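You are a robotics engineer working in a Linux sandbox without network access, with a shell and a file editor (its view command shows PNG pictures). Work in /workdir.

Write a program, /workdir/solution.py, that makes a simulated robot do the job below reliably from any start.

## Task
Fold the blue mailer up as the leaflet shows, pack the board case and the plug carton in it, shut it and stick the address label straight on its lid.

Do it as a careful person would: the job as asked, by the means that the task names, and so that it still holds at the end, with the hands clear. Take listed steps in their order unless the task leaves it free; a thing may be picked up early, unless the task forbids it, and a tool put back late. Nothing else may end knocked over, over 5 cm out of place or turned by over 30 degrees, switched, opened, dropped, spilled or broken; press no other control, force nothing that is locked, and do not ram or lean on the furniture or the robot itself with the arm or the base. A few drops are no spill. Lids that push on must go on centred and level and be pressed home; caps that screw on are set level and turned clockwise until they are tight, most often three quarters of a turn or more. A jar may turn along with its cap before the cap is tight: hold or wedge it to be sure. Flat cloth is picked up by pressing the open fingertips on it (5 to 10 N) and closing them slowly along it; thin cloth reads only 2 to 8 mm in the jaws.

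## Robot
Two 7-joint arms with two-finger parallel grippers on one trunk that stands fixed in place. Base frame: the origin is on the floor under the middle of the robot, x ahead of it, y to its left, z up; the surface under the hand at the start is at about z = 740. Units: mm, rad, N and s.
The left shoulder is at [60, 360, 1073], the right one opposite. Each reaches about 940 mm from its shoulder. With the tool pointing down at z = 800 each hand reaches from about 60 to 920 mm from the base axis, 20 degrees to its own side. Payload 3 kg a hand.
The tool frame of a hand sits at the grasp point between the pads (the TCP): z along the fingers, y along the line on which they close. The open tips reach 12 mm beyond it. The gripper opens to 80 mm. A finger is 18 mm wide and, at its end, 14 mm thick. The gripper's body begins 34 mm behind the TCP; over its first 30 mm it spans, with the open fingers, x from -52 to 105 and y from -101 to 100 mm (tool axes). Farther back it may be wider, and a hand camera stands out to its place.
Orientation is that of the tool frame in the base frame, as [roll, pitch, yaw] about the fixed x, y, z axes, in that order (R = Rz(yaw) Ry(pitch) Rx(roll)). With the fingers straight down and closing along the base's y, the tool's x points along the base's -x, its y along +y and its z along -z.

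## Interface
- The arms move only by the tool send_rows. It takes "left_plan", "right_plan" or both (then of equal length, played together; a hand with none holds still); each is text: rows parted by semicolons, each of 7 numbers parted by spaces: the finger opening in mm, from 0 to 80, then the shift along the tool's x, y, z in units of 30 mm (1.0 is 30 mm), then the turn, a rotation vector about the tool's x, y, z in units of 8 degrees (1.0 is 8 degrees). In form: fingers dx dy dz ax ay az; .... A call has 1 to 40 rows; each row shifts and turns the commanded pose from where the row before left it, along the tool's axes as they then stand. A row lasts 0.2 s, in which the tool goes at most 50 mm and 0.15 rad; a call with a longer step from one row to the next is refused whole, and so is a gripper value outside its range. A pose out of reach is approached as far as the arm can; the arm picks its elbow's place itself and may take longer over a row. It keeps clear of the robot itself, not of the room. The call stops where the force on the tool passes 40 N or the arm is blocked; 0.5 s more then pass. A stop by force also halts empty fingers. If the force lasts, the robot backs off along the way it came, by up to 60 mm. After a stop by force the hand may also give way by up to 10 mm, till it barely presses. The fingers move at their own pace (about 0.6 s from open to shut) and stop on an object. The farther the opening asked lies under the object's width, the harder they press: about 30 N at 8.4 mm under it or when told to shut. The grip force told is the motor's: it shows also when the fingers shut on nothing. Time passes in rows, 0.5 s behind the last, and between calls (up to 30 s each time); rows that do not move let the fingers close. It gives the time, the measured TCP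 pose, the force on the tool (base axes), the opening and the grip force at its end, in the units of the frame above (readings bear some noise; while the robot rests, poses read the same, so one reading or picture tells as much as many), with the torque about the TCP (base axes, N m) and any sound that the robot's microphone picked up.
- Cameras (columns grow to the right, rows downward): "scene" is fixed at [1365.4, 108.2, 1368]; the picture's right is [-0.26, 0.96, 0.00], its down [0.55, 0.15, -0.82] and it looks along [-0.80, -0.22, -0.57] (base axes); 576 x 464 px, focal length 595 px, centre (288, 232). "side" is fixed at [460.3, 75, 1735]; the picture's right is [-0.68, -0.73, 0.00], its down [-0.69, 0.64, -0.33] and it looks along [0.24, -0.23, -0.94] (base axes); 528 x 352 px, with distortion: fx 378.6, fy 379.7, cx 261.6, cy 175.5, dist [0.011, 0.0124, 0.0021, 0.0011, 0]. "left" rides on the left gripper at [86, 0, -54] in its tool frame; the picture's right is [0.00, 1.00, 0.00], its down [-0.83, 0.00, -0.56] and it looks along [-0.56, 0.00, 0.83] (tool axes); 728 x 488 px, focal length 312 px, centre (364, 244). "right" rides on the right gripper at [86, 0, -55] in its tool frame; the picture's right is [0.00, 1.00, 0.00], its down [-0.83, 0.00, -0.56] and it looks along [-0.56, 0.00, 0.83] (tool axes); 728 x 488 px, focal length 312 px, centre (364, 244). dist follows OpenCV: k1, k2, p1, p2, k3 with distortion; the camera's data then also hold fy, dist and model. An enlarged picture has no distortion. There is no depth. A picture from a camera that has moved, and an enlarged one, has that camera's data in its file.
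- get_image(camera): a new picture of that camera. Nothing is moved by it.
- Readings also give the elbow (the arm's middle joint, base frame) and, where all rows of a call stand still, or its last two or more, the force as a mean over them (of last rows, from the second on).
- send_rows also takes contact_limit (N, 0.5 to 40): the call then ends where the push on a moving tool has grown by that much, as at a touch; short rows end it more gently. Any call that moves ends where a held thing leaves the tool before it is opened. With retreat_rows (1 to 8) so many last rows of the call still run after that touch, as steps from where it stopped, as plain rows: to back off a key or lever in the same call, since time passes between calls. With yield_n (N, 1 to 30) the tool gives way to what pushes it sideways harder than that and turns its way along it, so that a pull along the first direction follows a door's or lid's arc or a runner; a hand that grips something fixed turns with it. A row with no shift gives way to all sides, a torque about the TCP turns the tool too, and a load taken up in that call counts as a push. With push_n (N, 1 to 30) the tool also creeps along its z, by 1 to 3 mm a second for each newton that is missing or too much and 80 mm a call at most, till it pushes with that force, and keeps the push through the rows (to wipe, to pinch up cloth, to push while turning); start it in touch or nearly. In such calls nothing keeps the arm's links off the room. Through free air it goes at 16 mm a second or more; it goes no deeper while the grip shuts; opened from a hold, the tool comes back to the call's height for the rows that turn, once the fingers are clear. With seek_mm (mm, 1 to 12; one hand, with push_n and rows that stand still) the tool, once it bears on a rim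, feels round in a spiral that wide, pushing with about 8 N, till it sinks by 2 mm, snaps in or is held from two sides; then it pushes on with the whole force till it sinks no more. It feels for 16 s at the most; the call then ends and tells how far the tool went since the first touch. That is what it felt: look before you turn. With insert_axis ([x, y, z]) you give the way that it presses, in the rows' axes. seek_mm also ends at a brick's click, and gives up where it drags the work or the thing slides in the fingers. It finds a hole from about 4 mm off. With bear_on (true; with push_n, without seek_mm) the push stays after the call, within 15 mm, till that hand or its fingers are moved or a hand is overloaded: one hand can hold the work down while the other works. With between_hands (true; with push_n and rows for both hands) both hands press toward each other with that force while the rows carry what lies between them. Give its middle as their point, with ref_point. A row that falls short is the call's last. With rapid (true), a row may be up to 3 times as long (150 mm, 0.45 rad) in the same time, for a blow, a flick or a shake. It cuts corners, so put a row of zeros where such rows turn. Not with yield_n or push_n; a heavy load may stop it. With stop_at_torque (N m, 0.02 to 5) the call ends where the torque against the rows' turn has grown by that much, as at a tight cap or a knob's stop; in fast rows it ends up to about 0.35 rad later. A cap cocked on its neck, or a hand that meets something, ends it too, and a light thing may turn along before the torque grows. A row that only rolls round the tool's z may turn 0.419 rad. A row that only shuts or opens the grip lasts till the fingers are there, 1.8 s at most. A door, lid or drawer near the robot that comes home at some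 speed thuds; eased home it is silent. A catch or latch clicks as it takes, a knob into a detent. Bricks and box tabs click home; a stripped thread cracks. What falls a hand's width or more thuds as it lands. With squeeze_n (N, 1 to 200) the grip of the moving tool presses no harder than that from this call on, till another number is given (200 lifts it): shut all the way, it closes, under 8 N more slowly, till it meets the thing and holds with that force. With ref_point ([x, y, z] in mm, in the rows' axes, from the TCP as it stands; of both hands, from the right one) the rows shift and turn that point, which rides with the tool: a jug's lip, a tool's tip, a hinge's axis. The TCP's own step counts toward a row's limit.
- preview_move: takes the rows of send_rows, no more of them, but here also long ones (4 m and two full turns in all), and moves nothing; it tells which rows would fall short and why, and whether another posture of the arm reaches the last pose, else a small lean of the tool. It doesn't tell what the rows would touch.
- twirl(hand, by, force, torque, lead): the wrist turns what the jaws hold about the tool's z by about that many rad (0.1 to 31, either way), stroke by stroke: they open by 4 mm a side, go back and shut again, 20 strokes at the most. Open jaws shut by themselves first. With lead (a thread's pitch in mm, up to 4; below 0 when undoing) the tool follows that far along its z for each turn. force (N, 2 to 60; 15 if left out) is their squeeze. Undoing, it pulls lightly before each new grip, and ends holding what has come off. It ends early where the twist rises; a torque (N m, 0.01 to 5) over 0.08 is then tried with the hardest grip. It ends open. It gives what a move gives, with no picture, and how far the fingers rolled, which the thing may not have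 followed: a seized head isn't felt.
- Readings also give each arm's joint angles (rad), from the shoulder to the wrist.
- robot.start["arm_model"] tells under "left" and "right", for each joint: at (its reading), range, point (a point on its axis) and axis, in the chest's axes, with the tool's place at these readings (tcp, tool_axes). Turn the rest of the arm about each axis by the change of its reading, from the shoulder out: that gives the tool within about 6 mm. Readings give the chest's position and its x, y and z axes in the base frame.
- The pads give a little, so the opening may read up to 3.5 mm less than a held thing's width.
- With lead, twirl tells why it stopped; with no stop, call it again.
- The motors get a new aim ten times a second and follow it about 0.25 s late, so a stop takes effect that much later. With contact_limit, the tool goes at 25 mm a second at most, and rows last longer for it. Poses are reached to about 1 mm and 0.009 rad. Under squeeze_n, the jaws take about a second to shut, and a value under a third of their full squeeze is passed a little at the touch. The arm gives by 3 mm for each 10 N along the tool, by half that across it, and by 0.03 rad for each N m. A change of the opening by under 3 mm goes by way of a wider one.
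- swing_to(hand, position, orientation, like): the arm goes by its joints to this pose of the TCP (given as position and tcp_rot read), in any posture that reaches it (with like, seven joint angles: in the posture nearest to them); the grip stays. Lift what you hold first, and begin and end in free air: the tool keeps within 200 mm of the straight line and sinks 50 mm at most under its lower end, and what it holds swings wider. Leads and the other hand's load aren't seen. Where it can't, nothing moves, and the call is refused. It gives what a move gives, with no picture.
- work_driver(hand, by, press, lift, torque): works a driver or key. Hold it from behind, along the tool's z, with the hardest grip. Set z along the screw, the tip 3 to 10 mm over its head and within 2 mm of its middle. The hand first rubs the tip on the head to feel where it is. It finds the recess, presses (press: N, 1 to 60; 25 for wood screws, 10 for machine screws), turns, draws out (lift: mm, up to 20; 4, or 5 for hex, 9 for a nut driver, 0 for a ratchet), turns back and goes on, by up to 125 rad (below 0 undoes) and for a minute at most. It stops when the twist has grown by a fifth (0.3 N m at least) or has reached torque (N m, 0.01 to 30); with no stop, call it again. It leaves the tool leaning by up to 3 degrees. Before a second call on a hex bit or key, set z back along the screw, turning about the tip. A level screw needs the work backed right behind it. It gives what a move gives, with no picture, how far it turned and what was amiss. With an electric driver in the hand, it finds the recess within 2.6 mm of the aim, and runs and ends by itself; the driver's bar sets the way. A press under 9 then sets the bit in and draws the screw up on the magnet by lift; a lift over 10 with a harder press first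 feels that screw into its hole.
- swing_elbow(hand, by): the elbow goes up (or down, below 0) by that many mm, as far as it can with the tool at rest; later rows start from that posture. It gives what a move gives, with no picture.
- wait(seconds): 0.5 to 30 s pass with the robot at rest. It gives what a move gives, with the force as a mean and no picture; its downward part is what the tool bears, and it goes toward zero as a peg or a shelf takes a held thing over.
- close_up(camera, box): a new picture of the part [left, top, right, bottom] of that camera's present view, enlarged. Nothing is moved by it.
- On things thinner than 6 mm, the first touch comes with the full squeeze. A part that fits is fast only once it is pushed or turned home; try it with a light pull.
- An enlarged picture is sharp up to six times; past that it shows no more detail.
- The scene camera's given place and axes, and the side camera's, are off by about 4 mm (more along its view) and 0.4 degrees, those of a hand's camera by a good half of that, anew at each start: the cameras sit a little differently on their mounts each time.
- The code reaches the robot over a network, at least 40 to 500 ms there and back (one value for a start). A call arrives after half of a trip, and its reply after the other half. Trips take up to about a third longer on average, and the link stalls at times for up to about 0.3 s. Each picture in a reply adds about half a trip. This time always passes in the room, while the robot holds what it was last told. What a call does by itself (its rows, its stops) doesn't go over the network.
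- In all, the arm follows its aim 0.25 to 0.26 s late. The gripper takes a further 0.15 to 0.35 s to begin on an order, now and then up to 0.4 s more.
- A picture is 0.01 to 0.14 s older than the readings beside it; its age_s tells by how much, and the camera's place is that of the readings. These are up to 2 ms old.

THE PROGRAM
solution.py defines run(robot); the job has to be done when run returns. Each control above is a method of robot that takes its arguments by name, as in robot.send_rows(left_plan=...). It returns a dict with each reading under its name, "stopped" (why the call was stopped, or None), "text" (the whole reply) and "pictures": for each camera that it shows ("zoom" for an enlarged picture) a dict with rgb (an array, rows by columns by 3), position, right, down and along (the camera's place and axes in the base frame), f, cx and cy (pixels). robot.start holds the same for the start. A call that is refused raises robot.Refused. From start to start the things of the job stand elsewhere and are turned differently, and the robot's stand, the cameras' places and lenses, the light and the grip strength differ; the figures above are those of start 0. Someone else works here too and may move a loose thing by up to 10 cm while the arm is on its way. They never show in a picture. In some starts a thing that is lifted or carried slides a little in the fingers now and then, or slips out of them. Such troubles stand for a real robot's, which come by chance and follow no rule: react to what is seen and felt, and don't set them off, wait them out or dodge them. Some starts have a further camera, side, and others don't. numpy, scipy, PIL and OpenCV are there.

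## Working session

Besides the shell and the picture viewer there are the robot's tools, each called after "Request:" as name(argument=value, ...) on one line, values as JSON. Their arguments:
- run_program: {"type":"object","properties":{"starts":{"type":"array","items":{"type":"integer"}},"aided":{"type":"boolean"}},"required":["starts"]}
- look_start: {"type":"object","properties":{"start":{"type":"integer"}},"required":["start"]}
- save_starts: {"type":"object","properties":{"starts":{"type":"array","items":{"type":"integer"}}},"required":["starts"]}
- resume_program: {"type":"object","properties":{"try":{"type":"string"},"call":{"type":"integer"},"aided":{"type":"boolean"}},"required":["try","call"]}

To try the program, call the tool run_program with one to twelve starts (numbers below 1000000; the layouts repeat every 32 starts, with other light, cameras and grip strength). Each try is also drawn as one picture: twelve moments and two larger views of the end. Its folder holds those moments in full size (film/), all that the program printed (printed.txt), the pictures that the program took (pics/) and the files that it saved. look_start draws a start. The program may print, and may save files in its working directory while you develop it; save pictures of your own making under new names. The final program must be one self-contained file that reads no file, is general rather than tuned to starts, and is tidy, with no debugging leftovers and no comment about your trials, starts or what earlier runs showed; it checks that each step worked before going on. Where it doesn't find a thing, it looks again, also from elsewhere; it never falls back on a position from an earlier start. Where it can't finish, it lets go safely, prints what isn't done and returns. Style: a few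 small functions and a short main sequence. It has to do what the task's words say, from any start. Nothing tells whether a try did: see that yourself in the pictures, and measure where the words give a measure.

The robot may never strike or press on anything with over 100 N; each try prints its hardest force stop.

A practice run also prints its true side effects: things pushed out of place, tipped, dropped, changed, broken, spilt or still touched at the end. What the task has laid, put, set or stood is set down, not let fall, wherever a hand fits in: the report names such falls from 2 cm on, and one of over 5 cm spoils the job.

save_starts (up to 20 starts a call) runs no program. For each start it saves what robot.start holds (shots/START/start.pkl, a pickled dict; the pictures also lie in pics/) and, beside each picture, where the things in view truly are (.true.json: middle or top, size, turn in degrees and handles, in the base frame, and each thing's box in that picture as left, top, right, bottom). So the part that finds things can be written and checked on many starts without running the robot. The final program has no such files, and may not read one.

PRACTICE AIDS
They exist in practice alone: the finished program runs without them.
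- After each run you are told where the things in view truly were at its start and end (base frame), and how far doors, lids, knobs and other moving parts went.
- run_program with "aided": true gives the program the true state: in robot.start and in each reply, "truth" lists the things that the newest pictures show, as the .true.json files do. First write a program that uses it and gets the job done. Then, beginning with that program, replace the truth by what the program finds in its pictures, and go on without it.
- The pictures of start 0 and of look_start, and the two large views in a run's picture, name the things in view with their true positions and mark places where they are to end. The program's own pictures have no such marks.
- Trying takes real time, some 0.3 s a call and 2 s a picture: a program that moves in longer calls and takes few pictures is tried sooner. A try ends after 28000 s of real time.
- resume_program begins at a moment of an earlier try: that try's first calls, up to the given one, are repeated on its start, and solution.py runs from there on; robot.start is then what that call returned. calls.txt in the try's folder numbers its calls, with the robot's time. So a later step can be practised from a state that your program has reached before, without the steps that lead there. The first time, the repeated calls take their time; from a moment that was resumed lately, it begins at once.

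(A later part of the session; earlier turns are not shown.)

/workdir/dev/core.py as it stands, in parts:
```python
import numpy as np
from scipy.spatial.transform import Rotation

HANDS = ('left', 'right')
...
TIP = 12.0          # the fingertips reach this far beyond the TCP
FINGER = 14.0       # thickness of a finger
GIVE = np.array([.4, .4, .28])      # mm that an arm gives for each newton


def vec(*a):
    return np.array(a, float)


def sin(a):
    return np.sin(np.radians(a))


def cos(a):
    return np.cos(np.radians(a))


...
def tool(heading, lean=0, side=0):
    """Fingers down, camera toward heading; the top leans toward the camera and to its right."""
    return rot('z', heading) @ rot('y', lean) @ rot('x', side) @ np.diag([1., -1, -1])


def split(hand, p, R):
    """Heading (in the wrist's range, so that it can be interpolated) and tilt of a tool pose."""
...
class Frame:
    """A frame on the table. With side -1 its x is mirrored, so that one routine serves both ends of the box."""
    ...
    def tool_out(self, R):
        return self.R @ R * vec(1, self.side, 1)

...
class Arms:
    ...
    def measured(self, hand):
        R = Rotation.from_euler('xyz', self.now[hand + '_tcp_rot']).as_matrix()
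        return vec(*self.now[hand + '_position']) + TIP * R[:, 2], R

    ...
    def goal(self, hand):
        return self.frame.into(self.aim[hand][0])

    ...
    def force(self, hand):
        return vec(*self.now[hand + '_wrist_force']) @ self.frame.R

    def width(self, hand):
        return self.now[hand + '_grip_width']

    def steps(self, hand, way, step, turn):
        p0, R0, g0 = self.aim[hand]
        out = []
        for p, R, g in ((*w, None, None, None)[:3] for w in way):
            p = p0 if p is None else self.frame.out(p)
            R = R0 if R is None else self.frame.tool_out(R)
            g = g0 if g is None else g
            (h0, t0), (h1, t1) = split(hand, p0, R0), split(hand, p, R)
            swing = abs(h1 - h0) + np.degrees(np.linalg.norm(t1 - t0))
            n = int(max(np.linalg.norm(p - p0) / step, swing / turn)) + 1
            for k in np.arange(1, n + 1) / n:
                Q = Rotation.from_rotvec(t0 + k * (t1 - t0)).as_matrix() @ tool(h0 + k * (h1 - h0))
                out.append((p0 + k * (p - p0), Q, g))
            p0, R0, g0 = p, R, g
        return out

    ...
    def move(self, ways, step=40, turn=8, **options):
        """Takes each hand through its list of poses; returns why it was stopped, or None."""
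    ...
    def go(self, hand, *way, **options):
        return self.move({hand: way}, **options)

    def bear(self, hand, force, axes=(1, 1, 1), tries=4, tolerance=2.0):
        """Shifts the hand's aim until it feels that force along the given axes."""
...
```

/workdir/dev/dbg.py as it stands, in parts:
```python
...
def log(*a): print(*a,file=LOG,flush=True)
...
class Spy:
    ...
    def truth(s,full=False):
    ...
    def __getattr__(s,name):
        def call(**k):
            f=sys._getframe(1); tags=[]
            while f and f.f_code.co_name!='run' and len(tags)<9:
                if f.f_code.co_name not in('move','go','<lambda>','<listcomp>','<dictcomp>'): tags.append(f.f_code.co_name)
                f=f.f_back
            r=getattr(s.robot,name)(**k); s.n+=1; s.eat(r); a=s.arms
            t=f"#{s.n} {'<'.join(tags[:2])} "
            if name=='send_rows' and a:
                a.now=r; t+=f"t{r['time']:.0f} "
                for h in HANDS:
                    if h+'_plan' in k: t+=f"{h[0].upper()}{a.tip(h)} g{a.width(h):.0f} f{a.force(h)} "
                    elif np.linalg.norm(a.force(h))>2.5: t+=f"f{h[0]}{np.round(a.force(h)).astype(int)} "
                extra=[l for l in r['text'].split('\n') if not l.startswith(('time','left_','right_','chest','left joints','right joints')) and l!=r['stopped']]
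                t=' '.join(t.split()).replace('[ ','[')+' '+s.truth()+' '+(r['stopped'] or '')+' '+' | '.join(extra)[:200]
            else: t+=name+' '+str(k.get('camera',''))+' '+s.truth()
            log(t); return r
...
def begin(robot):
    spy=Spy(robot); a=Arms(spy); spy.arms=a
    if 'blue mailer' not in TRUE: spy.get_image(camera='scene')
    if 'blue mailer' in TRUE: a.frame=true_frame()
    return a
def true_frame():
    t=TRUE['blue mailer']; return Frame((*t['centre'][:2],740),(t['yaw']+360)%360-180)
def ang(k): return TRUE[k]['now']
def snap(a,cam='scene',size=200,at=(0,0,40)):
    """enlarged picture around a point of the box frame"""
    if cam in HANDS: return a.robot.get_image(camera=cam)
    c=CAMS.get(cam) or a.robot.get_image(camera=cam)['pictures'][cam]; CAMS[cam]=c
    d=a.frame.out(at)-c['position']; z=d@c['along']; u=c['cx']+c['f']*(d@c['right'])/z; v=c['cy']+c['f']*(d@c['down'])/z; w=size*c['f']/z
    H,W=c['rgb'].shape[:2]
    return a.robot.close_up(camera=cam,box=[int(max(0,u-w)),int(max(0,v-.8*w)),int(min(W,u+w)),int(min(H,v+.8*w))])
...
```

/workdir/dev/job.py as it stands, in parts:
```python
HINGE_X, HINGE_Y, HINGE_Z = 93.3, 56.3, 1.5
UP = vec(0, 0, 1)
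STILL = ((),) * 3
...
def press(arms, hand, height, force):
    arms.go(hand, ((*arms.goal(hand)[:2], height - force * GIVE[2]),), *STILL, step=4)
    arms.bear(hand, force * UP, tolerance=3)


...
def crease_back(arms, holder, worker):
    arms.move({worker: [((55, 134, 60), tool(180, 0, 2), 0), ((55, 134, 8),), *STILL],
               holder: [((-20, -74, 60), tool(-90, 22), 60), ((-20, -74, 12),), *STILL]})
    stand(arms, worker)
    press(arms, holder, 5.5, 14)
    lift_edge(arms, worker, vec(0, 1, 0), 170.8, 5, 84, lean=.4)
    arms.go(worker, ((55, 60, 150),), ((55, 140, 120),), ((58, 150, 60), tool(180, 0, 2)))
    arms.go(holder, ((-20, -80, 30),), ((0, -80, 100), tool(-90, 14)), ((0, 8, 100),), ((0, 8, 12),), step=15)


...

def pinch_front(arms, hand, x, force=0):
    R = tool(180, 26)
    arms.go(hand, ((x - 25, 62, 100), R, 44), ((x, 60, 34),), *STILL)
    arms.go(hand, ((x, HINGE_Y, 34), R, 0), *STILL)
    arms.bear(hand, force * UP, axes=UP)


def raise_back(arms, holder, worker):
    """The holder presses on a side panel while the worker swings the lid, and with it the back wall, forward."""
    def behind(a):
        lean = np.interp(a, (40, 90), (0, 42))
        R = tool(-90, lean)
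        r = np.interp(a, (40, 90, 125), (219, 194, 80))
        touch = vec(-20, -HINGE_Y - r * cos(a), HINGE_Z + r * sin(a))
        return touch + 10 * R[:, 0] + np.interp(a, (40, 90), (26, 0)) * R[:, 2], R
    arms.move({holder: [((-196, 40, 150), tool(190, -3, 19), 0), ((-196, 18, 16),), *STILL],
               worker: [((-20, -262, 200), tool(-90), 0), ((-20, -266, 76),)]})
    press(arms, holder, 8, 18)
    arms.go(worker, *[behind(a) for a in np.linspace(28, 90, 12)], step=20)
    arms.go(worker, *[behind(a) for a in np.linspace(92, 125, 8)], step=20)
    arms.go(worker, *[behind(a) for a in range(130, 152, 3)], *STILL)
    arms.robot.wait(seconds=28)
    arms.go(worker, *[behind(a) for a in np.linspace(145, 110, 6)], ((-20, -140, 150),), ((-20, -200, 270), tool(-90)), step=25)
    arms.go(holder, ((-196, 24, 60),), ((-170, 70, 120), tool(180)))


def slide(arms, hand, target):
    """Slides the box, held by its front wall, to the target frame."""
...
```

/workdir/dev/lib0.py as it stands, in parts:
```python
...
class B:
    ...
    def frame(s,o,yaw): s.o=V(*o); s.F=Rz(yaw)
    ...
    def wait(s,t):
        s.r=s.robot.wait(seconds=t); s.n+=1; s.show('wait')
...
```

View /workdir/start0/pics/000_scene.png

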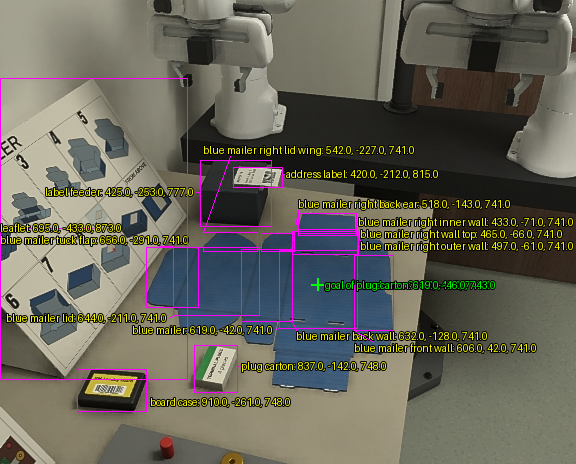

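View /workdir/start0/pics/000_left.png

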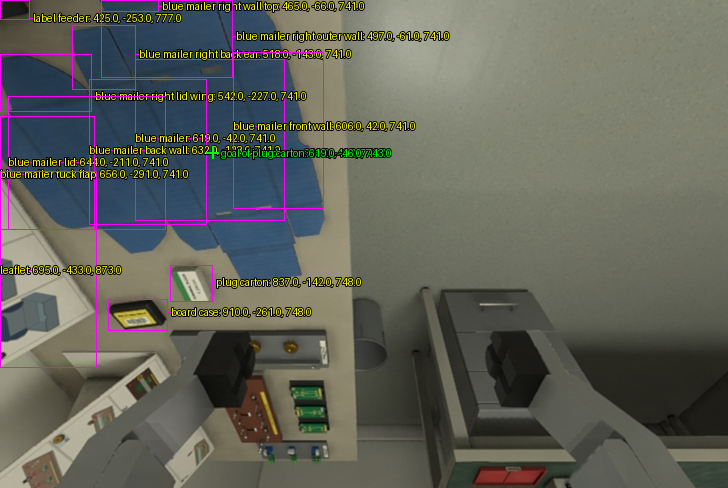

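```bash
cd /workdir && ./lg 170 | sed -n 1,75p; cat dev/model.py; ls runs | tail -5
```

```text
#1  get_image side L[420,-212,815]/8/0 M[619,-42,741]/9/0 C[910,-261,748]/-81/0 C[837,-142,748]/3/0
#2 crease_back t5 L[58.2 134.5 9.8] g0 f[0.5 0.4 0.4] R[-20.5 -74.9 11.1] g60 f[0.4 -0.3 0.4]   
#3 stand<crease_back t7 L[56.1 133.3 1. ] g0 f[-0.8 0.7 -0.1]   
#4 bear<stand t9 L[56.2 133.7 0.9] g0 f[-0.8 -0.2 2.4]   
#5 stand<crease_back t10 L[56.2 133.7 0.8] g0 f[-0.1 0. 3.2]   
#6 press<crease_back t12 fl[1 0 3] R[-20.5 -73.9 6.4] g60 f[-3.5 -1.2 9. ] M[619,-42,742]/9/0  
#7 bear<press t13 fl[1 -1 3] R[-20.5 -73.8 6.3] g60 f[-2.9 2.7 13. ]   
#8 bear<press t14 fl[1 -1 3] R[-20.5 -73.9 6.4] g60 f[0.6 1.4 12.2]   
#9 lift_edge<crease_back t16 L[54.9 129.1 0.8] g0 f[-0.2 0. -0.2] fr[0 1 13]   
#10 nudge<lift_edge t17 L[55.2 128.2 1.2] g0 f[-3.2 3. 2.4] fr[0 1 11]   
#11 nudge<lift_edge t19 L[56.3 127.1 1. ] g0 f[-0.7 7.7 2.5] fr[0 -1 13] M[619,-43,742]/8/0  
#12 lift_edge<crease_back t22 L[56.4 105.1 82.4] g0 f[2.5 4.7 0.6] fr[-2 0 13] B=26 F=6 M[621,-49,767]/8/26  
#13 lift_edge<crease_back t25 L[55.6 134.2 0.8] g0 f[-1.3 1.8 2.6] fr[1 -1 12] B=4 F=1 M[620,-43,745]/8/4  
#14 lift_edge<crease_back t27 L[55. 128.7 0.8] g0 f[-0.7 4.1 3.2] fr[-1 -1 12]   
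#15 nudge<lift_edge t28 L[54.9 126.1 0.9] g0 f[-1. 2. -0.3] fr[-1 0 12]   
#16 nudge<lift_edge t30 L[54.9 126. 0.9] g0 f[-1.4 2.7 2.4] fr[0 -1 13]   
#17 nudge<lift_edge t31 L[55.7 125. 1.1] g0 f[-1.6 5.3 -0.5] fr[-1 -1 12] M[620,-44,745]/8/4  
#18 lift_edge<crease_back t36 L[55.4 -32.7 152.9] g0 f[-2.8 4.1 0.6] fr[0 -2 13] B=82 F=10 M[627,-92,797]/8/82  
#19 crease_back t39 L[58.8 150.9 61.3] g0 f[0.3 -1.1 0.2] fr[1 -1 13] B=35 F=1 M[622,-53,774]/8/35  
#20 crease_back t44 R[-0.5 7.2 12.5] g60 f[-0. -0.1 -0.3] B=33 M[620,-42,743]/8/1  
#21 raise_front t46 L[62. 135.4 9. ] g0 f[-0.9 1.5 -0.4] M[620,-42,741]/8/0  
#22 stand<raise_front t48 L[61. 135.3 0.9] g0 f[-0.3 0. 0.7]   
#23 bear<stand t49 L[61.1 135.3 0.8] g0 f[-1. 0.3 2. ]   
#24 stand<raise_front t50 L[61.1 135.3 0.8] g0 f[0.1 -0.5 2. ]   
#25 press<raise_front t52 R[-0.4 7.2 5. ] g60 f[-4.8 -0.7 11.9]   
#26 bear<press t53 R[-0.4 7.2 5.1] g60 f[-2.5 1.3 11.4]   
#27 bear<press t54 fl[1 0 2] R[-0.4 7.2 5. ] g60 f[-1. -0.9 12.1]   
#28 bear<press t56 fl[1 0 2] R[-0.4 7.2 5. ] g60 f[-0.7 0.1 14.9]   
#29 lift_edge<raise_front t58 L[60.8 128.5 0.7] g0 f[-0.4 0.7 -0.3] fr[-1 1 15]   
#30 nudge<lift_edge t59 L[60.7 127.5 0.7] g0 f[-2.1 6.9 2.1] fr[-2 1 15]   
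#31 nudge<lift_edge t61 L[61.2 126.9 0.6] g0 f[-0.2 9.3 2.8] fr[-1 0 14]   
#32 nudge<lift_edge t62 L[61.7 126.2 0.6] g0 f[-0.8 9.2 3.1] fr[-2 -1 15] M[620,-43,741]/7/0  
#33 nudge<lift_edge t63 L[61.9 124.5 0.7] g0 f[1.2 10.2 1.2] fr[-2 -2 15] M[620,-44,741]/7/0  
#34 lift_edge<raise_front t66 L[62.4 116.7 26.4] g0 f[3.5 9.2 0. ] fr[-2 -5 15] F=28 M[620,-45,741]/7/0  
#35 lift_edge<raise_front t68 L[59.2 132.9 1.2] g0 f[-0.3 0.5 -0.3] fr[-1 -3 15] F=10  
#36 lift_edge<raise_front t70 L[60. 127.3 0.6] g0 f[0.8 0.6 0.2] fr[-3 -4 16]   
#37 nudge<lift_edge t72 L[59.7 123. 0.9] g0 f[-0.4 1.3 0.1] fr[-2 -4 15]   
#38 nudge<lift_edge t73 L[59.8 122.1 0.8] g0 f[-1.9 8.3 2.4] fr[-1 -4 15]   
#39 nudge<lift_edge t74 L[59.8 121.7 0.8] g0 f[-1.7 9.8 2.8] fr[-1 -4 15]   
#40 nudge<lift_edge t76 L[59.8 121.4 0.8] g0 f[-0.6 8.6 -0.5] fr[-2 -3 15] M[621,-45,741]/7/0  
#41 lift_edge<raise_front t77 L[60.1 120.4 2.7] g0 f[-0.2 0.1 0.1] M[620,-47,742]/6/0 stopped in row 4 (right hand): the force on the tool passed its limit at 40 N (the r
#42 raise_front t80 L[62.4 114.7 31.3] g0 f[-0.6 -0. 1. ] F=20 M[620,-59,741]/3/0  
#43 raise_front t83 R[0.1 -32.4 11.6] g60 f[-0. -0.2 0.6] M[620,-59,742]/3/0  
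#44 press<raise_front t85 R[0.5 -32.3 4.3] g59 f[-2. -0.3 10.4] M[620,-59,741]/3/0  
#45 bear<press t86 R[0.5 -32.3 4.3] g59 f[-2.7 1.9 12.1]   
#46 bear<press t88 R[0.5 -32.3 4.3] g59 f[3. 0.4 10.4]   
#47 bear<press t89 R[0.5 -32.3 4.2] g59 f[-2.8 -1.1 13.5]   
#48 bear<press t90 R[0.5 -32.3 4.2] g59 f[-1.9 -0.8 15. ]   
#49 raise_front t96 L[62.8 29.5 14.9] g0 f[0.8 2.2 3. ] fr[-1 -1 15]   
#50 raise_front wait  
#51 raise_front t128 L[60.5 124.6 89.3] g0 f[0.2 -0.2 0.2] fr[-2 -1 15]   
#52 raise_front t131 R[-1.1 -199.5 258.2] g60 f[0.9 0.4 0.1]   
#53 raise_back t135 L[-198. 18.5 17. ] g0 f[-0.1 -0.1 0.1] R[-17.8 -263.7 78.5] g0 f[-1.2 4.7 7.1]   
#54 press<raise_back t137 L[-197.1 18.9 6.7] g0 f[-1.9 4.5 7.1] fr[0 4 7] M[620,-59,742]/3/0  
#55 bear<press t138 L[-197. 18.8 5.9] g0 f[-1.4 0.3 12.8] fr[0 4 6]   
#56 bear<press t140 L[-196.9 18.8 5.4] g0 f[-3.5 2.8 18.3] fr[0 5 7]   
#57 bear<press t141 L[-197. 18.9 5.6] g0 f[1.3 0. 17.1] fr[0 3 6]   
#58 raise_back t146 fl[1 0 17] R[-19.5 -65. 190.7] g0 f[-0.3 -1. -0.3] B=84 L=8  
#59 raise_back t148 fl[1 0 17] R[-19.5 -18.2 61.7] g0 f[-1.2 -0.7 3.4] B=124 L=4  
#60 raise_back t151 fl[1 0 16] R[-18.6 0.7 42. ] g0 f[-8.2 -11. 20.9] B=147 M[620,-59,741]/3/0 ebr=-19  
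#61 raise_back wait  B=154 M[620,-58,742]/3/0 ebl=-52 ebr=-52
#62 raise_back t185 fl[-1 0 16] R[-19.1 -202.1 269. ] g0 f[-0.4 0.4 0.5] B=93 L=2 ebr=-28  
#63 raise_back t187 L[-167.9 70.9 120.8] g0 f[-1.4 0.5 0.5] M[619,-58,742]/3/0  
#64 pinch_front t190 L[-57.6 60.7 33.1] g44 f[-0.4 -0.4 -1.3]   
#65 pinch_front t192 L[-57.9 56.1 33.2] g0 f[0.4 1.1 0.2]   
#66 slide t195 L[-60.4 55.4 34.8] g0 f[0.3 0.4 -0.3]   
#67 slide t203 L[-59. 57.1 34.3] g0 f[0.2 -0.2 1. ]   
#68 slide t206 L[-60.6 56.6 33.2] g0 f[0. 0. -0.1] ebl=-28  
#69 bear t208 L[-60.7 56.6 31.2] g0 f[0.7 -0.3 1. ]   
#70 bear t209 L[-59.7 56.8 29.2] g0 f[-0.6 0.3 -0.7]   
#71 bear t210 L[-60.5 56.8 26.7] g0 f[0.3 -0.8 0.4]   
#72 bear t212 L[-60.5 56.8 24.6] g0 f[-0.4 0.9 0.4]   
#73  get_image side 
#74 fold_ears t215 R[106.3 -84.7 182.6] g78 f[-0.3 0.1 -0.1]   right hand out of reach, approached as far as the arm can: row 12 (row 12: the arm is stretched; short by 1
#75 fold_ears t216 R[105.8 -84.6 180.9] g78 f[0.5 -0.2 0.2]   right hand out of reach, approached as far as the arm can: row 1 (row 1: the arm is stretched; short by 7.0 
import sys; sys.path.insert(0,'/workdir/dev')
from clear import *
def fill(poly,d=3):
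    poly=np.array(poly,float); lo,hi=poly.min(0),poly.max(0)
    G=np.stack(np.meshgrid(np.arange(lo[0],hi[0],d),np.arange(lo[1],hi[1],d)),-1).reshape(-1,2)
    G=G[[cv2.pointPolygonTest(poly.astype('f4'),tuple(map(float,g)),False)>=0 for g in G]]
    E=np.vstack([np.linspace(a,b,int(np.linalg.norm(a-b)/d)+2) for a,b in zip(poly,np.roll(poly,1,0))])
    P=np.vstack([G,E]); return np.c_[P,np.full(len(P),1.5)]
def rect(x0,x1,y0,y1): return [(x0,y0),(x1,y0),(x1,y1),(x0,y1)]
PAN={'floor':(None,None,None,rect(-93,93,-56,56)),'F':('floor',(0,56.3),(1,0),rect(-89.5,89.5,56.3,114.5)),'B':('floor',(0,-56.3),(-1,0),rect(-89.5,89.5,-116,-56.3)),
 'L':('B',(0,-116),(-1,0),rect(-82,82,-225,-116)),'T':('L',(0,-225),(-1,0),rect(-76.5,76.5,-275,-225))}
for s,n in((1,'l'),(-1,'r')):
    PAN['ef'+n]=('F',(s*90,0),(0,-s),[(s*90,59),(s*141,59),(s*141,97),(s*116,110),(s*90,112)])
    PAN['eb'+n]=('B',(s*90,0),(0,-s),[(s*90,-59),(s*141,-59),(s*141,-97),(s*116,-110),(s*90,-112)])
    PAN['w'+n]=('L',(s*82,0),(0,-s),[(s*82,-117),(s*105,-124),(s*123,-141),(s*131,-163),(s*131,-198),(s*82,-216)])
    PAN['O'+n]=('floor',(s*93.3,0),(0,-s),rect(s*93.3,s*152.4,-57,57))
    PAN['T'+n]=('O'+n,(s*152.4,0),(0,-s),rect(s*152.4,s*158.5,-54,54))
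    PAN['I'+n]=('T'+n,(s*158.5,0),(0,-s),[(s*158.5,-53),(s*216,-50),(s*216,50),(s*158.5,53)])
PTS={k:fill(v[3]) for k,v in PAN.items()}
def box(**A):
    out={}
    for k in PAN:
        P=PTS[k]; j=k
        while PAN[j][0]:
            par,o,ax,_=PAN[j]; o=vec(*o,1.5)
            P=o+Rotation.from_rotvec(vec(*ax,0)*A.get(j,0),degrees=True).apply(P-o); j=par
        out[k]=P
    return out
def parts(g):
    return {'fing+':(-9,9,g/2,g/2+14,-24,0),'fing-':(-9,9,-g/2-14,-g/2,-24,0),'knuck+':(-10,10,g/2+2,g/2+25,-46,-30),'knuck-':(-10,10,-g/2-25,-g/2-2,-46,-30),'palm':(-18,18,-101,101,-112,-46),'block':(-52,-30,-13,13,-94,-54),'cam':(72,106,-13,13,-96,-57),'l7':(-44,44,-44,44,-187,-120),'wrist':(-58,58,-58,58,-330,-187)}
def gaps(p,R,g,things,skip=(),n=3):
    """smallest gaps between the hand's parts and named point clouds"""
    o=[]
    for k,P in things.items():
        Q=(P-vec(*p))@R
        for name,b in parts(g).items():
            if (name[:4],k) in skip or name[:4] in skip: continue
            if name in('l7','wrist'):
                q=np.c_[np.hypot(Q[:,0],Q[:,1])-b[1],np.abs(Q[:,2]-(b[4]+b[5])/2)-(b[5]-b[4])/2]
            else:
                b=np.reshape(b,(3,2)); q=np.abs(Q-b.mean(1))-(b[:,1]-b[:,0])/2
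            o.append(((np.linalg.norm(np.maximum(q,0),axis=1)+np.minimum(q.max(1),0)).min(),name,k))
    o.append(((vec(*p)+hand_points(g)[:-60]@R.T)[np.abs(hand_points(g)[:-60,2])>45][:,2].min(),'body','table'))
    return [(round(a),b,c) for a,b,c in sorted(o)[:n]]
def wrist(h,p,R):
    """capsules (a,b,r) of the wrist links, base frame"""
    z=R[:,2]; c=p-222*z; W=c
    for _ in range(4):
        d=W-SHOULDER[h]; L=np.linalg.norm(d); d/=L; L=min(L,719); x=(326**2-393**2+L*L)/(2*L); n=vec(0,0,1)-d*d[2]; n/=np.linalg.norm(n)
        E=SHOULDER[h]+x*d+np.sqrt(max(0,326**2-x*x))*n
        u=E-W; u=u-z*(u@z); u/=np.linalg.norm(u); W=c+88*u
    a=np.cross(z,u); f=(E-W)/np.linalg.norm(E-W)
    return [(W-5*a,W+80*a,54),(c+20*z,c-40*z,48),(W+90*a,W+70*a+180*f,40),(W+180*f,E,58),(c+60*z,c+35*z,44)]
def capdist(C,P):
    o=[]
    for a,b,r in C:
        t=np.clip((P-a)@(b-a)/((b-a)@(b-a)),0,1); o.append(np.linalg.norm(P-a-t[:,None]*(b-a),axis=1).min()-r)
    return min(o)
def capcap(C,D): return min(capdist(C,np.linspace(a,b,12))-r for a,b,r in D)
027_start0
028_start0
029_start0
030_start0
031_start0
```

```bash
cd /workdir
python3 - <<'E'
import re
s=open('dev/job.py').read()
a=s.index("    arms.go(worker, ((55, 60, 150),), ((55, 140, 120),)")
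b=s.index("def pinch_front")
s=s[:a]+'''    arms.go(worker, ((55, 60, 150),), ((55, 140, 120),), ((55, 150, 60), tool(180, 0, 35)))


def raise_front(arms, holder, worker):
    def finger(y, z):
        return vec(58, y, z) + FINGER * vec(0, cos(35), -sin(35)), tool(180, 0, 35)

    def behind(a, r=46):
        return finger(HINGE_Y + r * cos(a), HINGE_Z + r * sin(a))
    arms.move({holder: [((-20, -80, 30),), ((8, -80, 100), tool(-90, 14), 76), ((8, 8, 100),), ((8, 8, 56),)],
               worker: [finger(130, 52), finger(92, 50)]}, step=20)
    arms.move({holder: [((8, 10, 26),), ((8, 12, 10),), *STILL], worker: [finger(92, 40), finger(92, 34)]}, step=4)
    press(arms, holder, 4.5, 16)
    arms.go(worker, *[behind(a) for a in np.linspace(48, 108, 12)], step=6)
    arms.go(worker, behind(80), behind(60, 50), behind(45, 54), step=8)
    arms.go(holder, ((8, 12, 12),), ((4, -32, 12), tool(-90, 9)), *STILL, step=10)
    press(arms, holder, 4, 14)
    arms.go(worker, *[behind(a) for a in np.linspace(55, 152, 20)], *STILL, step=6)
    arms.robot.wait(seconds=25)
    arms.go(worker, *[behind(a) for a in range(140, 59, -10)], ((60, 125, 90),))
    arms.go(holder, ((0, -28, 30), tool(-90)), ((0, -28, 200),), ((0, -200, 260),))


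'''+s[b:]
s=s.replace('''    arms.go(worker, *[behind(a) for a in range(130, 152, 3)], *STILL)
    arms.robot.wait(seconds=28)''','''    arms.go(worker, *[behind(a) for a in range(128, 147, 3)], *STILL)
    arms.robot.wait(seconds=25)''').replace("(219, 194, 80))","(219, 194, 74))")
open('dev/job.py','w').write(s)
E
cat > dev/e2.py <<'E'
def run(robot):
    a=begin(robot); a.frame=Frame((618.7,-42.3,740),8.6)
    a.robot.get_image(camera='side')
    crease_back(a,'right','left')
    raise_front(a,'right','left')
    a.robot.get_image(camera='side'); a.frame=true_frame()
    raise_back(a,'left','right')
    a.robot.get_image(camera='side'); a.frame=true_frame()
    pinch_front(a,'left',-60)
    if a.width('left')<1.5: return
    slide(a,'left',Frame((565,5,740),a.frame.yaw-20))
    slide(a,'left',Frame((570,5,740),-90))
    slide(a,'left',Frame((645,8,740),-90))
    a.bear('left',8*UP)
    a.robot.get_image(camera='side'); a.frame=true_frame()
    log(a.robot.truth(True))
    snap(a,size=200,at=(80,0,50))
E
./mk e2
```

```text
(no output)
```

Request:
run_program(starts=[0], aided=true)

```text
start 0: the program ran to its end; ended at 179 s after 58 calls; force stops 0; side effects: ship box front is still touched; picture: runs/032_start0/film.png
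truly, at the start (base frame, mm): blue mailer middle [619.0, -42.0, 741.0], turned -171.0 degrees; board case middle [910.0, -261.0, 748.0], turned 99.0 degrees; blue mailer inside top [619.0, -46.0, 743.0], turned -171.0 degrees; plug carton middle [837.0, -142.0, 748.0], turned -177.0 degrees; address label middle [420.0, -212.0, 815.0], turned -172.0 degrees; label feeder middle [425.0, -253.0, 777.0], turned -172.0 degrees; blue mailer right lid wing middle [542.0, -227.0, 741.0], turned to 0.0 degrees (shut 90.0, open 0.0); blue mailer right back ear middle [518.0, -143.0, 741.0], turned to 0.0 degrees (shut 90.0, open 0.0); blue mailer lid middle [644.0, -211.0, 741.0], turned to -0.0 degrees (shut 90.0, open 0.0); blue mailer tuck flap middle [656.0, -291.0, 741.0], turned to -0.0 degrees (shut 90.0, open 0.0); leaflet middle [695.0, -433.0, 873.0], turned 180.0 degrees; blue mailer right wall top middle [465.0, -66.0, 741.0], turned to 0.0 degrees (shut 90.0, open 0.0); blue mailer right inner wall middle [433.0, -71.0, 741.0], turned to 0.0 degrees (shut 90.0, open 0.0); blue mailer back wall middle [632.0, -128.0, 741.0], turned to -0.0 degrees (shut 90.0, open 0.0); blue mailer right outer wall middle [497.0, -61.0, 741.0], turned to -0.0 degrees (shut 90.0, open 0.0); blue mailer front wall middle [606.0, 42.0, 741.0], turned to 0.0 degrees (shut 90.0, open 0.0)
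truly, at the end (base frame, mm): blue mailer middle [644.0, 8.0, 742.0], turned 91.0 degrees; board case middle [910.0, -261.0, 748.0], turned 99.0 degrees; blue mailer inside top [640.0, 8.0, 743.0], turned 91.0 degrees; plug carton middle [837.0, -142.0, 748.0], turned -177.0 degrees; address label middle [420.0, -212.0, 815.0], turned -172.0 degrees; blue mailer right front ear middle [703.0, 123.0, 770.0], turned to -8.0 degrees (shut 90.0, open 0.0); blue mailer front wall middle [701.0, 8.0, 771.0], turned to 89.5 degrees (shut 90.0, open 0.0); blue mailer right outer wall middle [643.0, 131.0, 742.0], turned to 0.2 degrees (shut 90.0, open 0.0); blue mailer right wall top middle [643.0, 164.0, 742.0], turned to -0.0 degrees (shut 90.0, open 0.0); blue mailer right back ear middle [574.0, 122.0, 767.0], turned to -12.8 degrees (shut 90.0, open 0.0); blue mailer back wall middle [581.0, 7.0, 770.0], turned to 75.7 degrees (shut 90.0, open 0.0); blue mailer right inner wall middle [643.0, 196.0, 742.0], turned to 0.3 degrees (shut 90.0, open 0.0); blue mailer right lid wing middle [559.0, 111.0, 853.0], turned to 0.1 degrees (shut 90.0, open 0.0); blue mailer lid middle [560.0, 7.0, 852.0], turned to 0.1 degrees (shut 90.0, open 0.0); blue mailer left front ear middle [706.0, -106.0, 770.0], turned to -8.0 degrees (shut 90.0, open 0.0); blue mailer left outer wall middle [645.0, -115.0, 742.0], turned to 0.1 degrees (shut 90.0, open 0.0)
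truly, parts that move: blue mailer right lid wing turns from 90 (shut) to 0 (open) degrees: 0 at the start, 0 to 0.2 on the way, 0.1 at the end; blue mailer right back ear turns from 90 (shut) to 0 (open) degrees: 0 at the start, -27.1 to 0.1 on the way, -12.8 at the end; blue mailer lid turns from 90 (shut) to 0 (open) degrees: -0 at the start, -0 to 7.5 on the way, 0.1 at the end; blue mailer tuck flap turns from 90 (shut) to 0 (open) degrees: -0 at the start, -0 to 1.1 on the way, 0.6 at the end; blue mailer right wall top turns from 90 (shut) to 0 (open) degrees: 0 at the start, -0.3 to 0 on the way, -0 at the end; blue mailer right inner wall turns from 90 (shut) to 0 (open) degrees: 0 at the start, 0 to 0.5 on the way, 0.3 at the end; blue mailer back wall turns from 90 (shut) to 0 (open) degrees: -0 at the start, -0 to 147.3 on the way, 75.7 at the end; blue mailer right outer wall turns from 90 (shut) to 0 (open) degrees: -0 at the start, -0.6 to 2 on the way, 0.2 at the end
```

```bash
cd /workdir && ./lg 170 | sed -n '12,$p'
```

```text
#12 lift_edge<crease_back t24 L[54.9 135.7 0.7] g0 f[0.9 2.1 2.6] fr[-2 0 12] B=4 F=1 M[619,-43,746]/8/4  
#13 lift_edge<crease_back t25 L[54.3 129. 0.7] g0 f[-1.8 1.5 3. ] fr[-3 -1 13]   
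#14 nudge<lift_edge t27 L[54.3 126.9 0.6] g0 f[-1.5 6. 4.7] fr[-2 0 14]   
#15 nudge<lift_edge t28 L[54.5 126. 0.8] g0 f[-1.3 6.1 1.8] fr[-2 0 13]   
#16 lift_edge<crease_back t34 L[54. -30.3 152.5] g0 f[-0.8 2. 0.3] fr[-3 -2 12] B=82 F=8 Or=2 M[627,-92,797]/8/82  
#17 crease_back t36 L[52.9 151.4 61.6] g0 f[-0. -0.7 -0.4] fr[-4 -1 13] B=35 F=1 M[621,-53,774]/8/35  
#18 raise_front t39 L[56.9 104. 43.8] g0 f[-0.1 0.2 -0.1] R[8.6 8.3 54.3] g76 f[0.1 -1. 0.3]   
#19 raise_front t43 L[59.6 105. 26.2] g0 f[1. 3.9 -2.6] R[10.2 11.8 15.8] g76 f[0.5 0.2 10. ] B=32 F=19 M[621,-45,751]/7/10  
#20 press<raise_front t45 fl[0 0 -4] R[10.3 13.3 6.1] g76 f[-2.4 2.2 11.7] F=41 M[621,-44,742]/7/1  
#21 bear<press t47 fl[-1 0 -4] R[10.3 13.2 5.7] g76 f[3.1 1.8 11.1] M[621,-44,742]/7/0  
#22 bear<press t48 fl[1 0 -3] R[10.2 13. 5.2] g76 f[-3.5 -0.7 16.1] F=43 M[621,-44,741]/7/0  
#23 bear<press t49 fl[0 1 -2] R[10.2 13. 5.3] g76 f[-1.3 0.4 13. ]   
#24 bear<press t51 fl[0 1 -2] R[10.2 13. 5.4] g76 f[0.9 -0.1 14.3]   
#25 raise_front t54 L[60.6 58. 41.6] g0 f[-1.4 13.6 3.7] fr[-1 -5 15] F=97 M[621,-45,741]/7/0  
#26 raise_front t56 L[57. 106.1 32.7] g0 f[-0.4 -0.2 0.7] fr[0 -1 15] F=48  
#27 raise_front t59 R[3.9 -33.4 10. ] g76 f[-0. 0.4 -1.1]   
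#28 press<raise_front t61 R[4.1 -33.3 4.3] g76 f[-5.1 -3.3 13.4]   
#29 bear<press t62 R[4.1 -33.4 4.4] g76 f[3.9 0. 10.9]   
#30 bear<press t63 R[4.1 -33.4 4.3] g76 f[-3.9 -0.4 14. ]   
#31 bear<press t65 R[4.1 -33.4 4.3] g76 f[0.1 1. 13.2]   
#32 raise_front t70 L[58.3 27.6 22.2] g0 f[-6.6 7.5 14.2] fr[0 0 12] B=30 F=142 Or=0 efl=-16 efr=-16  
#33 raise_front wait  M[622,-45,741]/7/0 efl=-20 efr=-20
#34 raise_front t99 L[60.8 123.9 91.4] g0 f[0.1 0.5 -1.4] fr[0 -1 13] F=86 efl=-8 efr=-8  
#35 raise_front t102 R[-0.4 -199.7 258.7] g76 f[-0.6 -0.3 -0.5] M[622,-46,741]/7/0  
#36  get_image side 
#37 raise_back t106 L[-197.2 16.7 18.4] g0 f[-0.1 0.4 0.3] R[-19.1 -266.9 77. ] g0 f[-0.3 0. 0. ]   
#38 press<raise_back t108 L[-195.6 16. 7. ] g0 f[-0.1 -2.1 6.6] M[622,-46,742]/7/0  
#39 bear<press t110 L[-195.5 16.1 5.9] g0 f[-3.3 2.7 12.6]   
#40 bear<press t111 L[-195.5 16. 5.7] g0 f[0.2 -1.2 13.7]   
#41 bear<press t112 L[-195.5 16. 5.5] g0 f[0. 2. 18.]   
#42 raise_back t117 fl[0 2 17] R[-19.2 -64.9 184.4] g0 f[0.5 -0.9 -0.5] B=84 L=8  
#43 raise_back t120 fl[-1 1 18] R[-21.6 -22.5 55.2] g0 f[-0.8 -0.6 2.5] B=125 L=3  
#44 raise_back t123 fl[1 1 17] R[-19.9 -7.9 40.2] g0 f[-6.4 -9.9 13.5] B=143 M[622,-46,741]/7/0 ebr=-12  
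#45 raise_back wait  B=147 M[622,-45,742]/7/0 ebl=-27 ebr=-27
#46 raise_back t153 fl[1 1 17] R[-20.2 -199.7 272.6] g0 f[-0.1 0.7 -0.4] B=88 ebr=-13  
#47 raise_back t155 L[-168.5 68.4 120.6] g0 f[1. -0.1 0. ] L=1 M[621,-44,742]/7/0  
#48  get_image side 
#49 pinch_front t158 L[-58.6 60.4 34.8] g44 f[0.6 -0.7 -0.2]   
#50 pinch_front t160 L[-58.6 56. 35.1] g3 f[-0.3 0.5 -0.1] B=86 F=90 M[621,-45,742]/7/0  
#51 slide t164 L[-60.6 55.5 35. ] g3 f[-0.9 2. 7.5] B=82 M[563,5,742]/-13/0  
#52 slide t172 L[-60.1 55.8 35. ] g3 f[-1.1 -0.6 3.6] B=76 M[570,6,742]/-90/0  
#53 slide t175 L[-59.3 55.3 34.9] g3 f[0.3 -1.1 4. ] M[644,8,742]/-90/0  
#54 bear t176 L[-59.2 55.3 34.9] g3 f[0.8 -2. 5.2]   
#55 bear t178 L[-59.2 55.5 34.9] g3 f[0.9 -0.9 9.5] M[644,8,742]/-89/0  
#56  get_image side 
B=76 F=90 T=1 ebl=-27 ebr=-13 efl=-8 efr=-8
#57 snap get_image scene 
#58 snap close_up scene 
```

```bash
cd /workdir && cat > dev/e3.py <<'E'
def run(robot):
    a=begin(robot); a.robot.get_image(camera='side'); a.frame=true_frame()
    a.robot.wait(seconds=20); log(ang('B'))
    pinch_front(a,'left',-60)
    a.robot.wait(seconds=10); log(ang('B'))
    y=a.frame.yaw
    for o in((565,5),(620,-40),(565,5)):
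        slide(a,'left',Frame((*o,740),y)); log(ang('B'))
    for y in range(-5,-91,-17):
        slide(a,'left',Frame((568,5,740),y)); log(ang('B'))
    a.robot.wait(seconds=20); log(ang('B'))
E
./mk e3
```

```text
(no output)
```

Request:
resume_program(try="032_start0", call=48, aided=true)

```text
start 0: the program crashed; ended at 175 s after 2 calls; force stops 1, the hardest at 40 N; side effects: none; picture: runs/033_start0/film.png
truly, at the start (base frame, mm): blue mailer middle [619.0, -42.0, 741.0], turned -171.0 degrees; board case middle [910.0, -261.0, 748.0], turned 99.0 degrees; blue mailer inside top [619.0, -46.0, 743.0], turned -171.0 degrees; plug carton middle [837.0, -142.0, 748.0], turned -177.0 degrees; address label middle [420.0, -212.0, 815.0], turned -172.0 degrees; label feeder middle [425.0, -253.0, 777.0], turned -172.0 degrees; blue mailer right lid wing middle [542.0, -227.0, 741.0], turned to 0.0 degrees (shut 90.0, open 0.0); blue mailer right back ear middle [518.0, -143.0, 741.0], turned to 0.0 degrees (shut 90.0, open 0.0); blue mailer lid middle [644.0, -211.0, 741.0], turned to -0.0 degrees (shut 90.0, open 0.0); blue mailer tuck flap middle [656.0, -291.0, 741.0], turned to -0.0 degrees (shut 90.0, open 0.0); leaflet middle [695.0, -433.0, 873.0], turned 180.0 degrees; blue mailer right wall top middle [465.0, -66.0, 741.0], turned to 0.0 degrees (shut 90.0, open 0.0); blue mailer right inner wall middle [433.0, -71.0, 741.0], turned to 0.0 degrees (shut 90.0, open 0.0); blue mailer back wall middle [632.0, -128.0, 741.0], turned to -0.0 degrees (shut 90.0, open 0.0); blue mailer right outer wall middle [497.0, -61.0, 741.0], turned to -0.0 degrees (shut 90.0, open 0.0); blue mailer front wall middle [606.0, 42.0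, 741.0], turned to 0.0 degrees (shut 90.0, open 0.0)
truly, at the end (base frame, mm): blue mailer middle [626.0, -111.0, 741.0], turned -178.0 degrees; board case middle [910.0, -261.0, 748.0], turned 99.0 degrees; blue mailer inside top [626.0, -115.0, 743.0], turned -178.0 degrees; plug carton middle [840.0, -175.0, 748.0], turned -175.0 degrees; address label middle [420.0, -212.0, 815.0], turned -172.0 degrees; blue mailer right front ear middle [508.0, -35.0, 755.0], turned to -0.0 degrees (shut 90.0, open 0.0); blue mailer right inner wall middle [438.0, -118.0, 742.0], turned to -0.0 degrees (shut 90.0, open 0.0); blue mailer right wall top middle [470.0, -117.0, 742.0], turned to -0.0 degrees (shut 90.0, open 0.0); blue mailer right outer wall middle [503.0, -116.0, 742.0], turned to 0.1 degrees (shut 90.0, open 0.0); blue mailer tuck flap middle [634.0, -338.0, 836.0], turned to -0.0 degrees (shut 90.0, open 0.0); blue mailer front wall middle [623.0, -29.0, 756.0], turned to 28.7 degrees (shut 90.0, open 0.0); blue mailer lid middle [631.0, -267.0, 797.0], turned to -0.4 degrees (shut 90.0, open 0.0); blue mailer right back ear middle [514.0, -197.0, 755.0], turned to 0.1 degrees (shut 90.0, open 0.0); blue mailer right lid wing middle [528.0, -272.0, 797.0], turned to 0.1 degrees (shut 90.0, open 0.0); blue mailer left lid wing middle [735.0, -264.0, 797.0], turned to 0.0 degrees (shut 90.0, open 0.0); leaflet middle [695.0, -433.0, 873.0], turned -180.0 degrees
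truly, parts that move: blue mailer right lid wing turns from 90 (shut) to 0 (open) degrees: 0 at the start, 0 to 0.1 on the way, 0.1 at the end; blue mailer right back ear turns from 90 (shut) to 0 (open) degrees: 0 at the start, 0 to 0.1 on the way, 0.1 at the end; blue mailer lid turns from 90 (shut) to 0 (open) degrees: -0 at the start, -0.4 to 0.5 on the way, -0.4 at the end; blue mailer tuck flap turns from 90 (shut) to 0 (open) degrees: -0 at the start, -0 to -0 on the way, -0 at the end; blue mailer right wall top turns from 90 (shut) to 0 (open) degrees: 0 at the start, 0 to 0 on the way, -0 at the end; blue mailer right inner wall turns from 90 (shut) to 0 (open) degrees: 0 at the start, 0 to 0 on the way, -0 at the end; blue mailer back wall turns from 90 (shut) to 0 (open) degrees: -0 at the start, -0 to 82.3 on the way, 29.3 at the end; blue mailer right outer wall turns from 90 (shut) to 0 (open) degrees: -0 at the start, -0 to 2 on the way, 0.1 at the end
Traceback (most recent call last):
  File "solution.py", line 364, in run
    a.robot.wait(seconds=20); log(ang('B'))
                                  ~~~^^^^^
  File "solution.py", line 353, in ang
    def ang(k): return TRUE[k]['now']
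                       ~~~~^^^
KeyError: 'B'
```

```bash
cd /workdir && ./lg 130
```

```text
#1  get_image side F=29 L[420,-212,815]/8/0 M[626,-111,741]/2/0 C[910,-261,748]/-81/0 C[840,-175,748]/5/0
#2  wait  
```

```bash
cd /workdir && ls runs/033_start0 && cut -c1-200 runs/033_start0/calls.txt | sed -n 1,40p | grep -n -i "stop" ; cut -c1-160 runs/033_start0/calls.txt | head -8
```

```text
calls.txt
film
film.png
log.txt
pics
printed.txt
solution.py
1 0.2 s get_image
2 5.3 s send_rows
3 7.1 s send_rows
4 8.5 s send_rows
5 9.4 s send_rows
6 11.3 s send_rows
7 12.6 s send_rows
8 14.5 s send_rows
```

```bash
cd /workdir && paste <(cut -d' ' -f1,2 runs/033_start0/calls.txt) <(cut -d' ' -f2 runs/032_start0/calls.txt) | awk '{printf "%s:%.1f ", $1, $2-$3}'; echo
```

```text
1:0.0 2:0.0 3:-0.1 4:-0.1 5:-0.1 6:-0.2 7:-0.2 8:-0.2 9:-0.3 10:-0.2 11:-0.4 12:-0.4 13:-0.4 14:-0.5 15:-0.5 16:-0.5 17:-0.6 18:-0.4 19:-0.6 20:-0.5 21:-0.7 22:-0.7 23:-0.6 24:-0.7 25:-0.7 26:-0.7 27:-0.8 28:-0.8 29:-0.8 30:-0.9 31:-0.9 32:-0.9 33:-1.0 34:-1.3 35:-1.3 36:-1.4 37:-1.4 38:-1.4 39:-1.5 40:-1.5 41:-1.5 42:-1.5 43:-1.6 44:-1.6 45:-1.6 46:-1.9 47:-1.9 48:-1.9 49:-4.2 50:14.7 163.6:0.0 171.5:0.0 174.8:0.0 176.2:0.0 177.5:0.0 177.8:0.0 178.1:0.0 178.5:0.0 
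```

View /workdir/runs/033_start0/film.png

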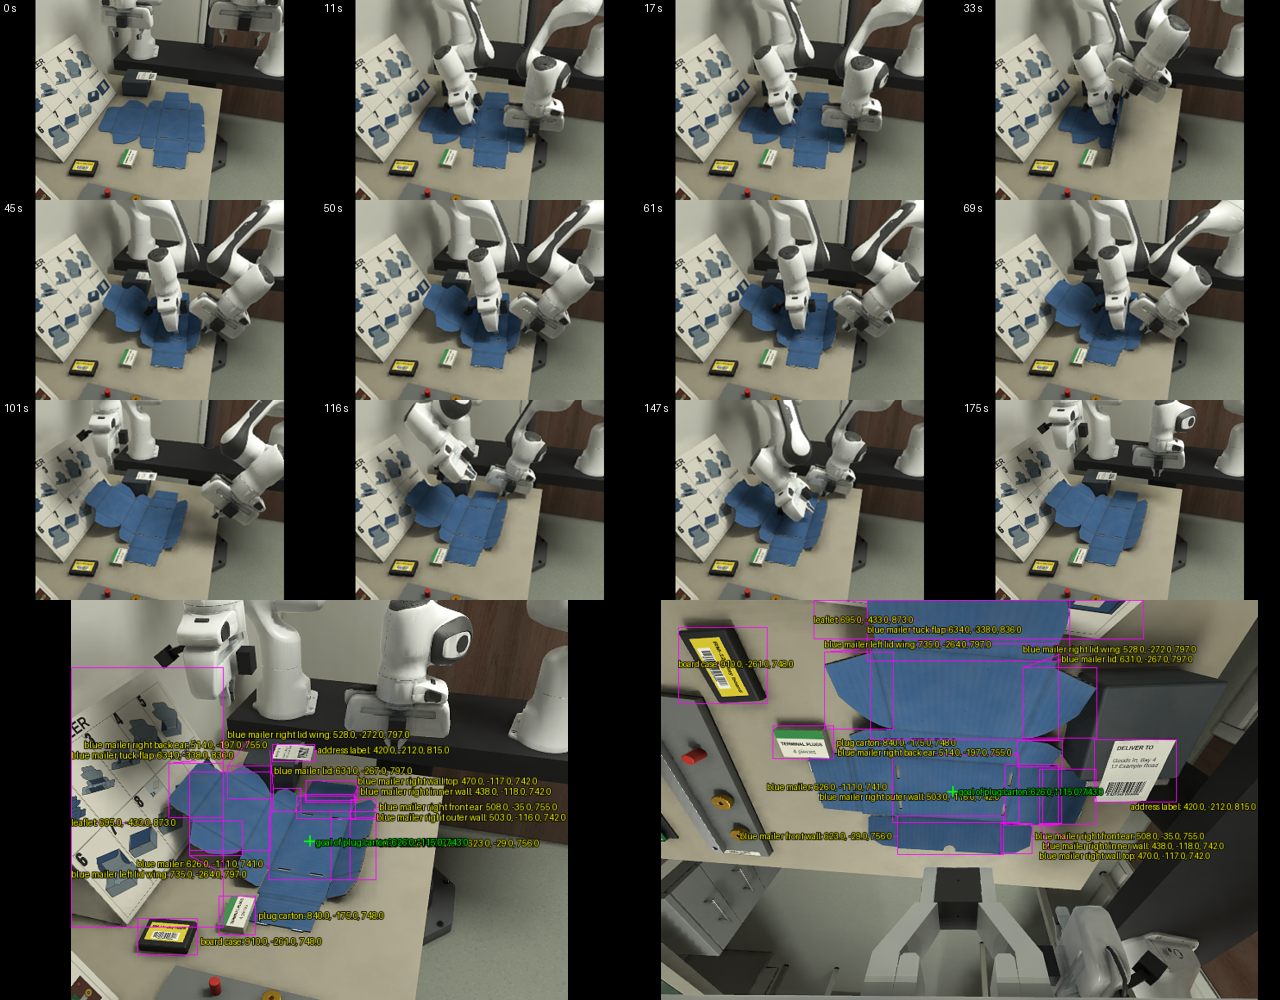

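```bash
cd /workdir && python3 - <<'E'
s=open('dev/core.py').read()
a=s.index("    def steps(self")
s=s[:a]+'''    def absolute(self, hand, way):
        """The way's poses in the base frame; what a pose leaves out stays as it was."""
        poses = [self.aim[hand]]
        for p, R, g in ((*w, None, None, None)[:3] for w in way):
            p0, R0, g0 = poses[-1]
            poses.append((p0 if p is None else self.frame.out(p), R0 if R is None else self.frame.tool_out(R),
                          g0 if g is None else g))
        return poses[1:]

    def steps(self, hand, way, step, turn):
        out = []
        for (p0, R0, _), (p, R, g) in zip([self.aim[hand]] + way, way):
            (h0, t0), (h1, t1) = split(hand, p0, R0), split(hand, p, R)
            swing = abs(h1 - h0) + np.degrees(np.linalg.norm(t1 - t0))
            n = int(max(np.linalg.norm(p - p0) / step, swing / turn)) + 1
            for k in np.arange(1, n + 1) / n:
                Q = Rotation.from_rotvec(t0 + k * (t1 - t0)).as_matrix() @ tool(h0 + k * (h1 - h0))
                out.append((p0 + k * (p - p0), Q, g))
        return out

    def plan(self, hand, poses):
        rows = []
        for (p0, R0, _), (p, R, g) in zip([self.aim[hand]] + poses, poses):
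            shift = R0.T @ (p - TIP * R[:, 2] - p0 + TIP * R0[:, 2]) / 30
            turn = Rotation.from_matrix(R0.T @ R).as_rotvec(degrees=True) / 8
            rows.append(' '.join(f'{x:.5f}' for x in (np.clip(g, 0, 80), *shift, *turn)))
        return ';'.join(rows)

    def play(self, ways, step, turn, retries, options):
        poses = {h: self.steps(h, way, step, turn) for h, way in ways.items()}
        n = max(map(len, poses.values()))
        poses = {h: (p + p[-1:] * n)[:n] for h, p in poses.items()}
        for i in range(0, n, 40):
            idle = {h: [self.aim[h]] * 3 for h in HANDS if h not in ways}
            rows = {h + '_plan': self.plan(h, p[i:i + 40]) for h, p in poses.items()}
            self.now = self.robot.send_rows(**rows, **options)
            self.aim.update({h: p[i:i + 40][-1] for h, p in poses.items()})
            stopped = self.now['stopped']
            for h in HANDS:
                if stopped or h + ' hand out of reach' in self.now['text']:
                    self.aim[h] = (*self.measured(h), self.aim[h][2])
            if stopped:
                for h, way in idle.items():
                    self.play({h: way}, 4, turn, retries - 1, {})
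                if 'contact_limit' in options and 'limit at 40' not in stopped:
                    return True
                if retries <= 0:
                    raise Trouble('an arm is held up: ' + stopped)
                row = i + int((re.findall(r'row (\\d+)', stopped) or [1])[0]) - 1
                rest = {h: p[min(row, n - 1):] + p[-1:] for h, p in poses.items()}
                return self.play(rest, min(step, 10), turn, retries - 1, options)
        return False

    def move(self, ways, step=40, turn=8, retries=2, **options):
        """Takes each hand through its list of poses; tells whether a touch ended the move.
        A stop by force slackens both arms, so the idle hand takes up its hold again before the move goes on."""
        return self.play({h: self.absolute(h, way) for h, way in ways.items()}, step, turn, retries, options)

    def go(self, hand, *way, **options):
        return self.move({hand: way}, **options)

    def bear(self, hand, force, axes=(1, 1, 1), tries=4, tolerance=2.0):
        """Shifts the hand's aim until it feels that force along the given axes."""
        for _ in range(tries):
            excess = (self.force(hand) - force) * axes
            if np.linalg.norm(excess) < tolerance:
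                return True
            self.go(hand, (self.goal(hand) + excess * GIVE,), (), ())
        return False
'''
s=s.replace("import numpy as np\n","import re\n\nimport numpy as np\n",1).replace("GIVE = np.array([.4, .4, .28])","GIVE = np.array([.2, .2, .3])").replace('''def vec(*a):''','''class Trouble(Exception):
    """A step did not work."""


def vec(*a):''',1)
open('dev/core.py','w').write(s)
s=open('dev/job.py').read()
s=s.replace("arms.bear(hand, force * UP, tolerance=3)","arms.bear(hand, force * UP, axes=(.6, .6, 1), tolerance=3)").replace("height - force * GIVE[2]","height - 1 - force * GIVE[2]")
open('dev/job.py','w').write(s)
s=open('dev/dbg.py').read()
s=s.replace("not in('move','go',","not in('move','play','go',")
open('dev/dbg.py','w').write(s)
E
./mk e3
```

```text
(no output)
```

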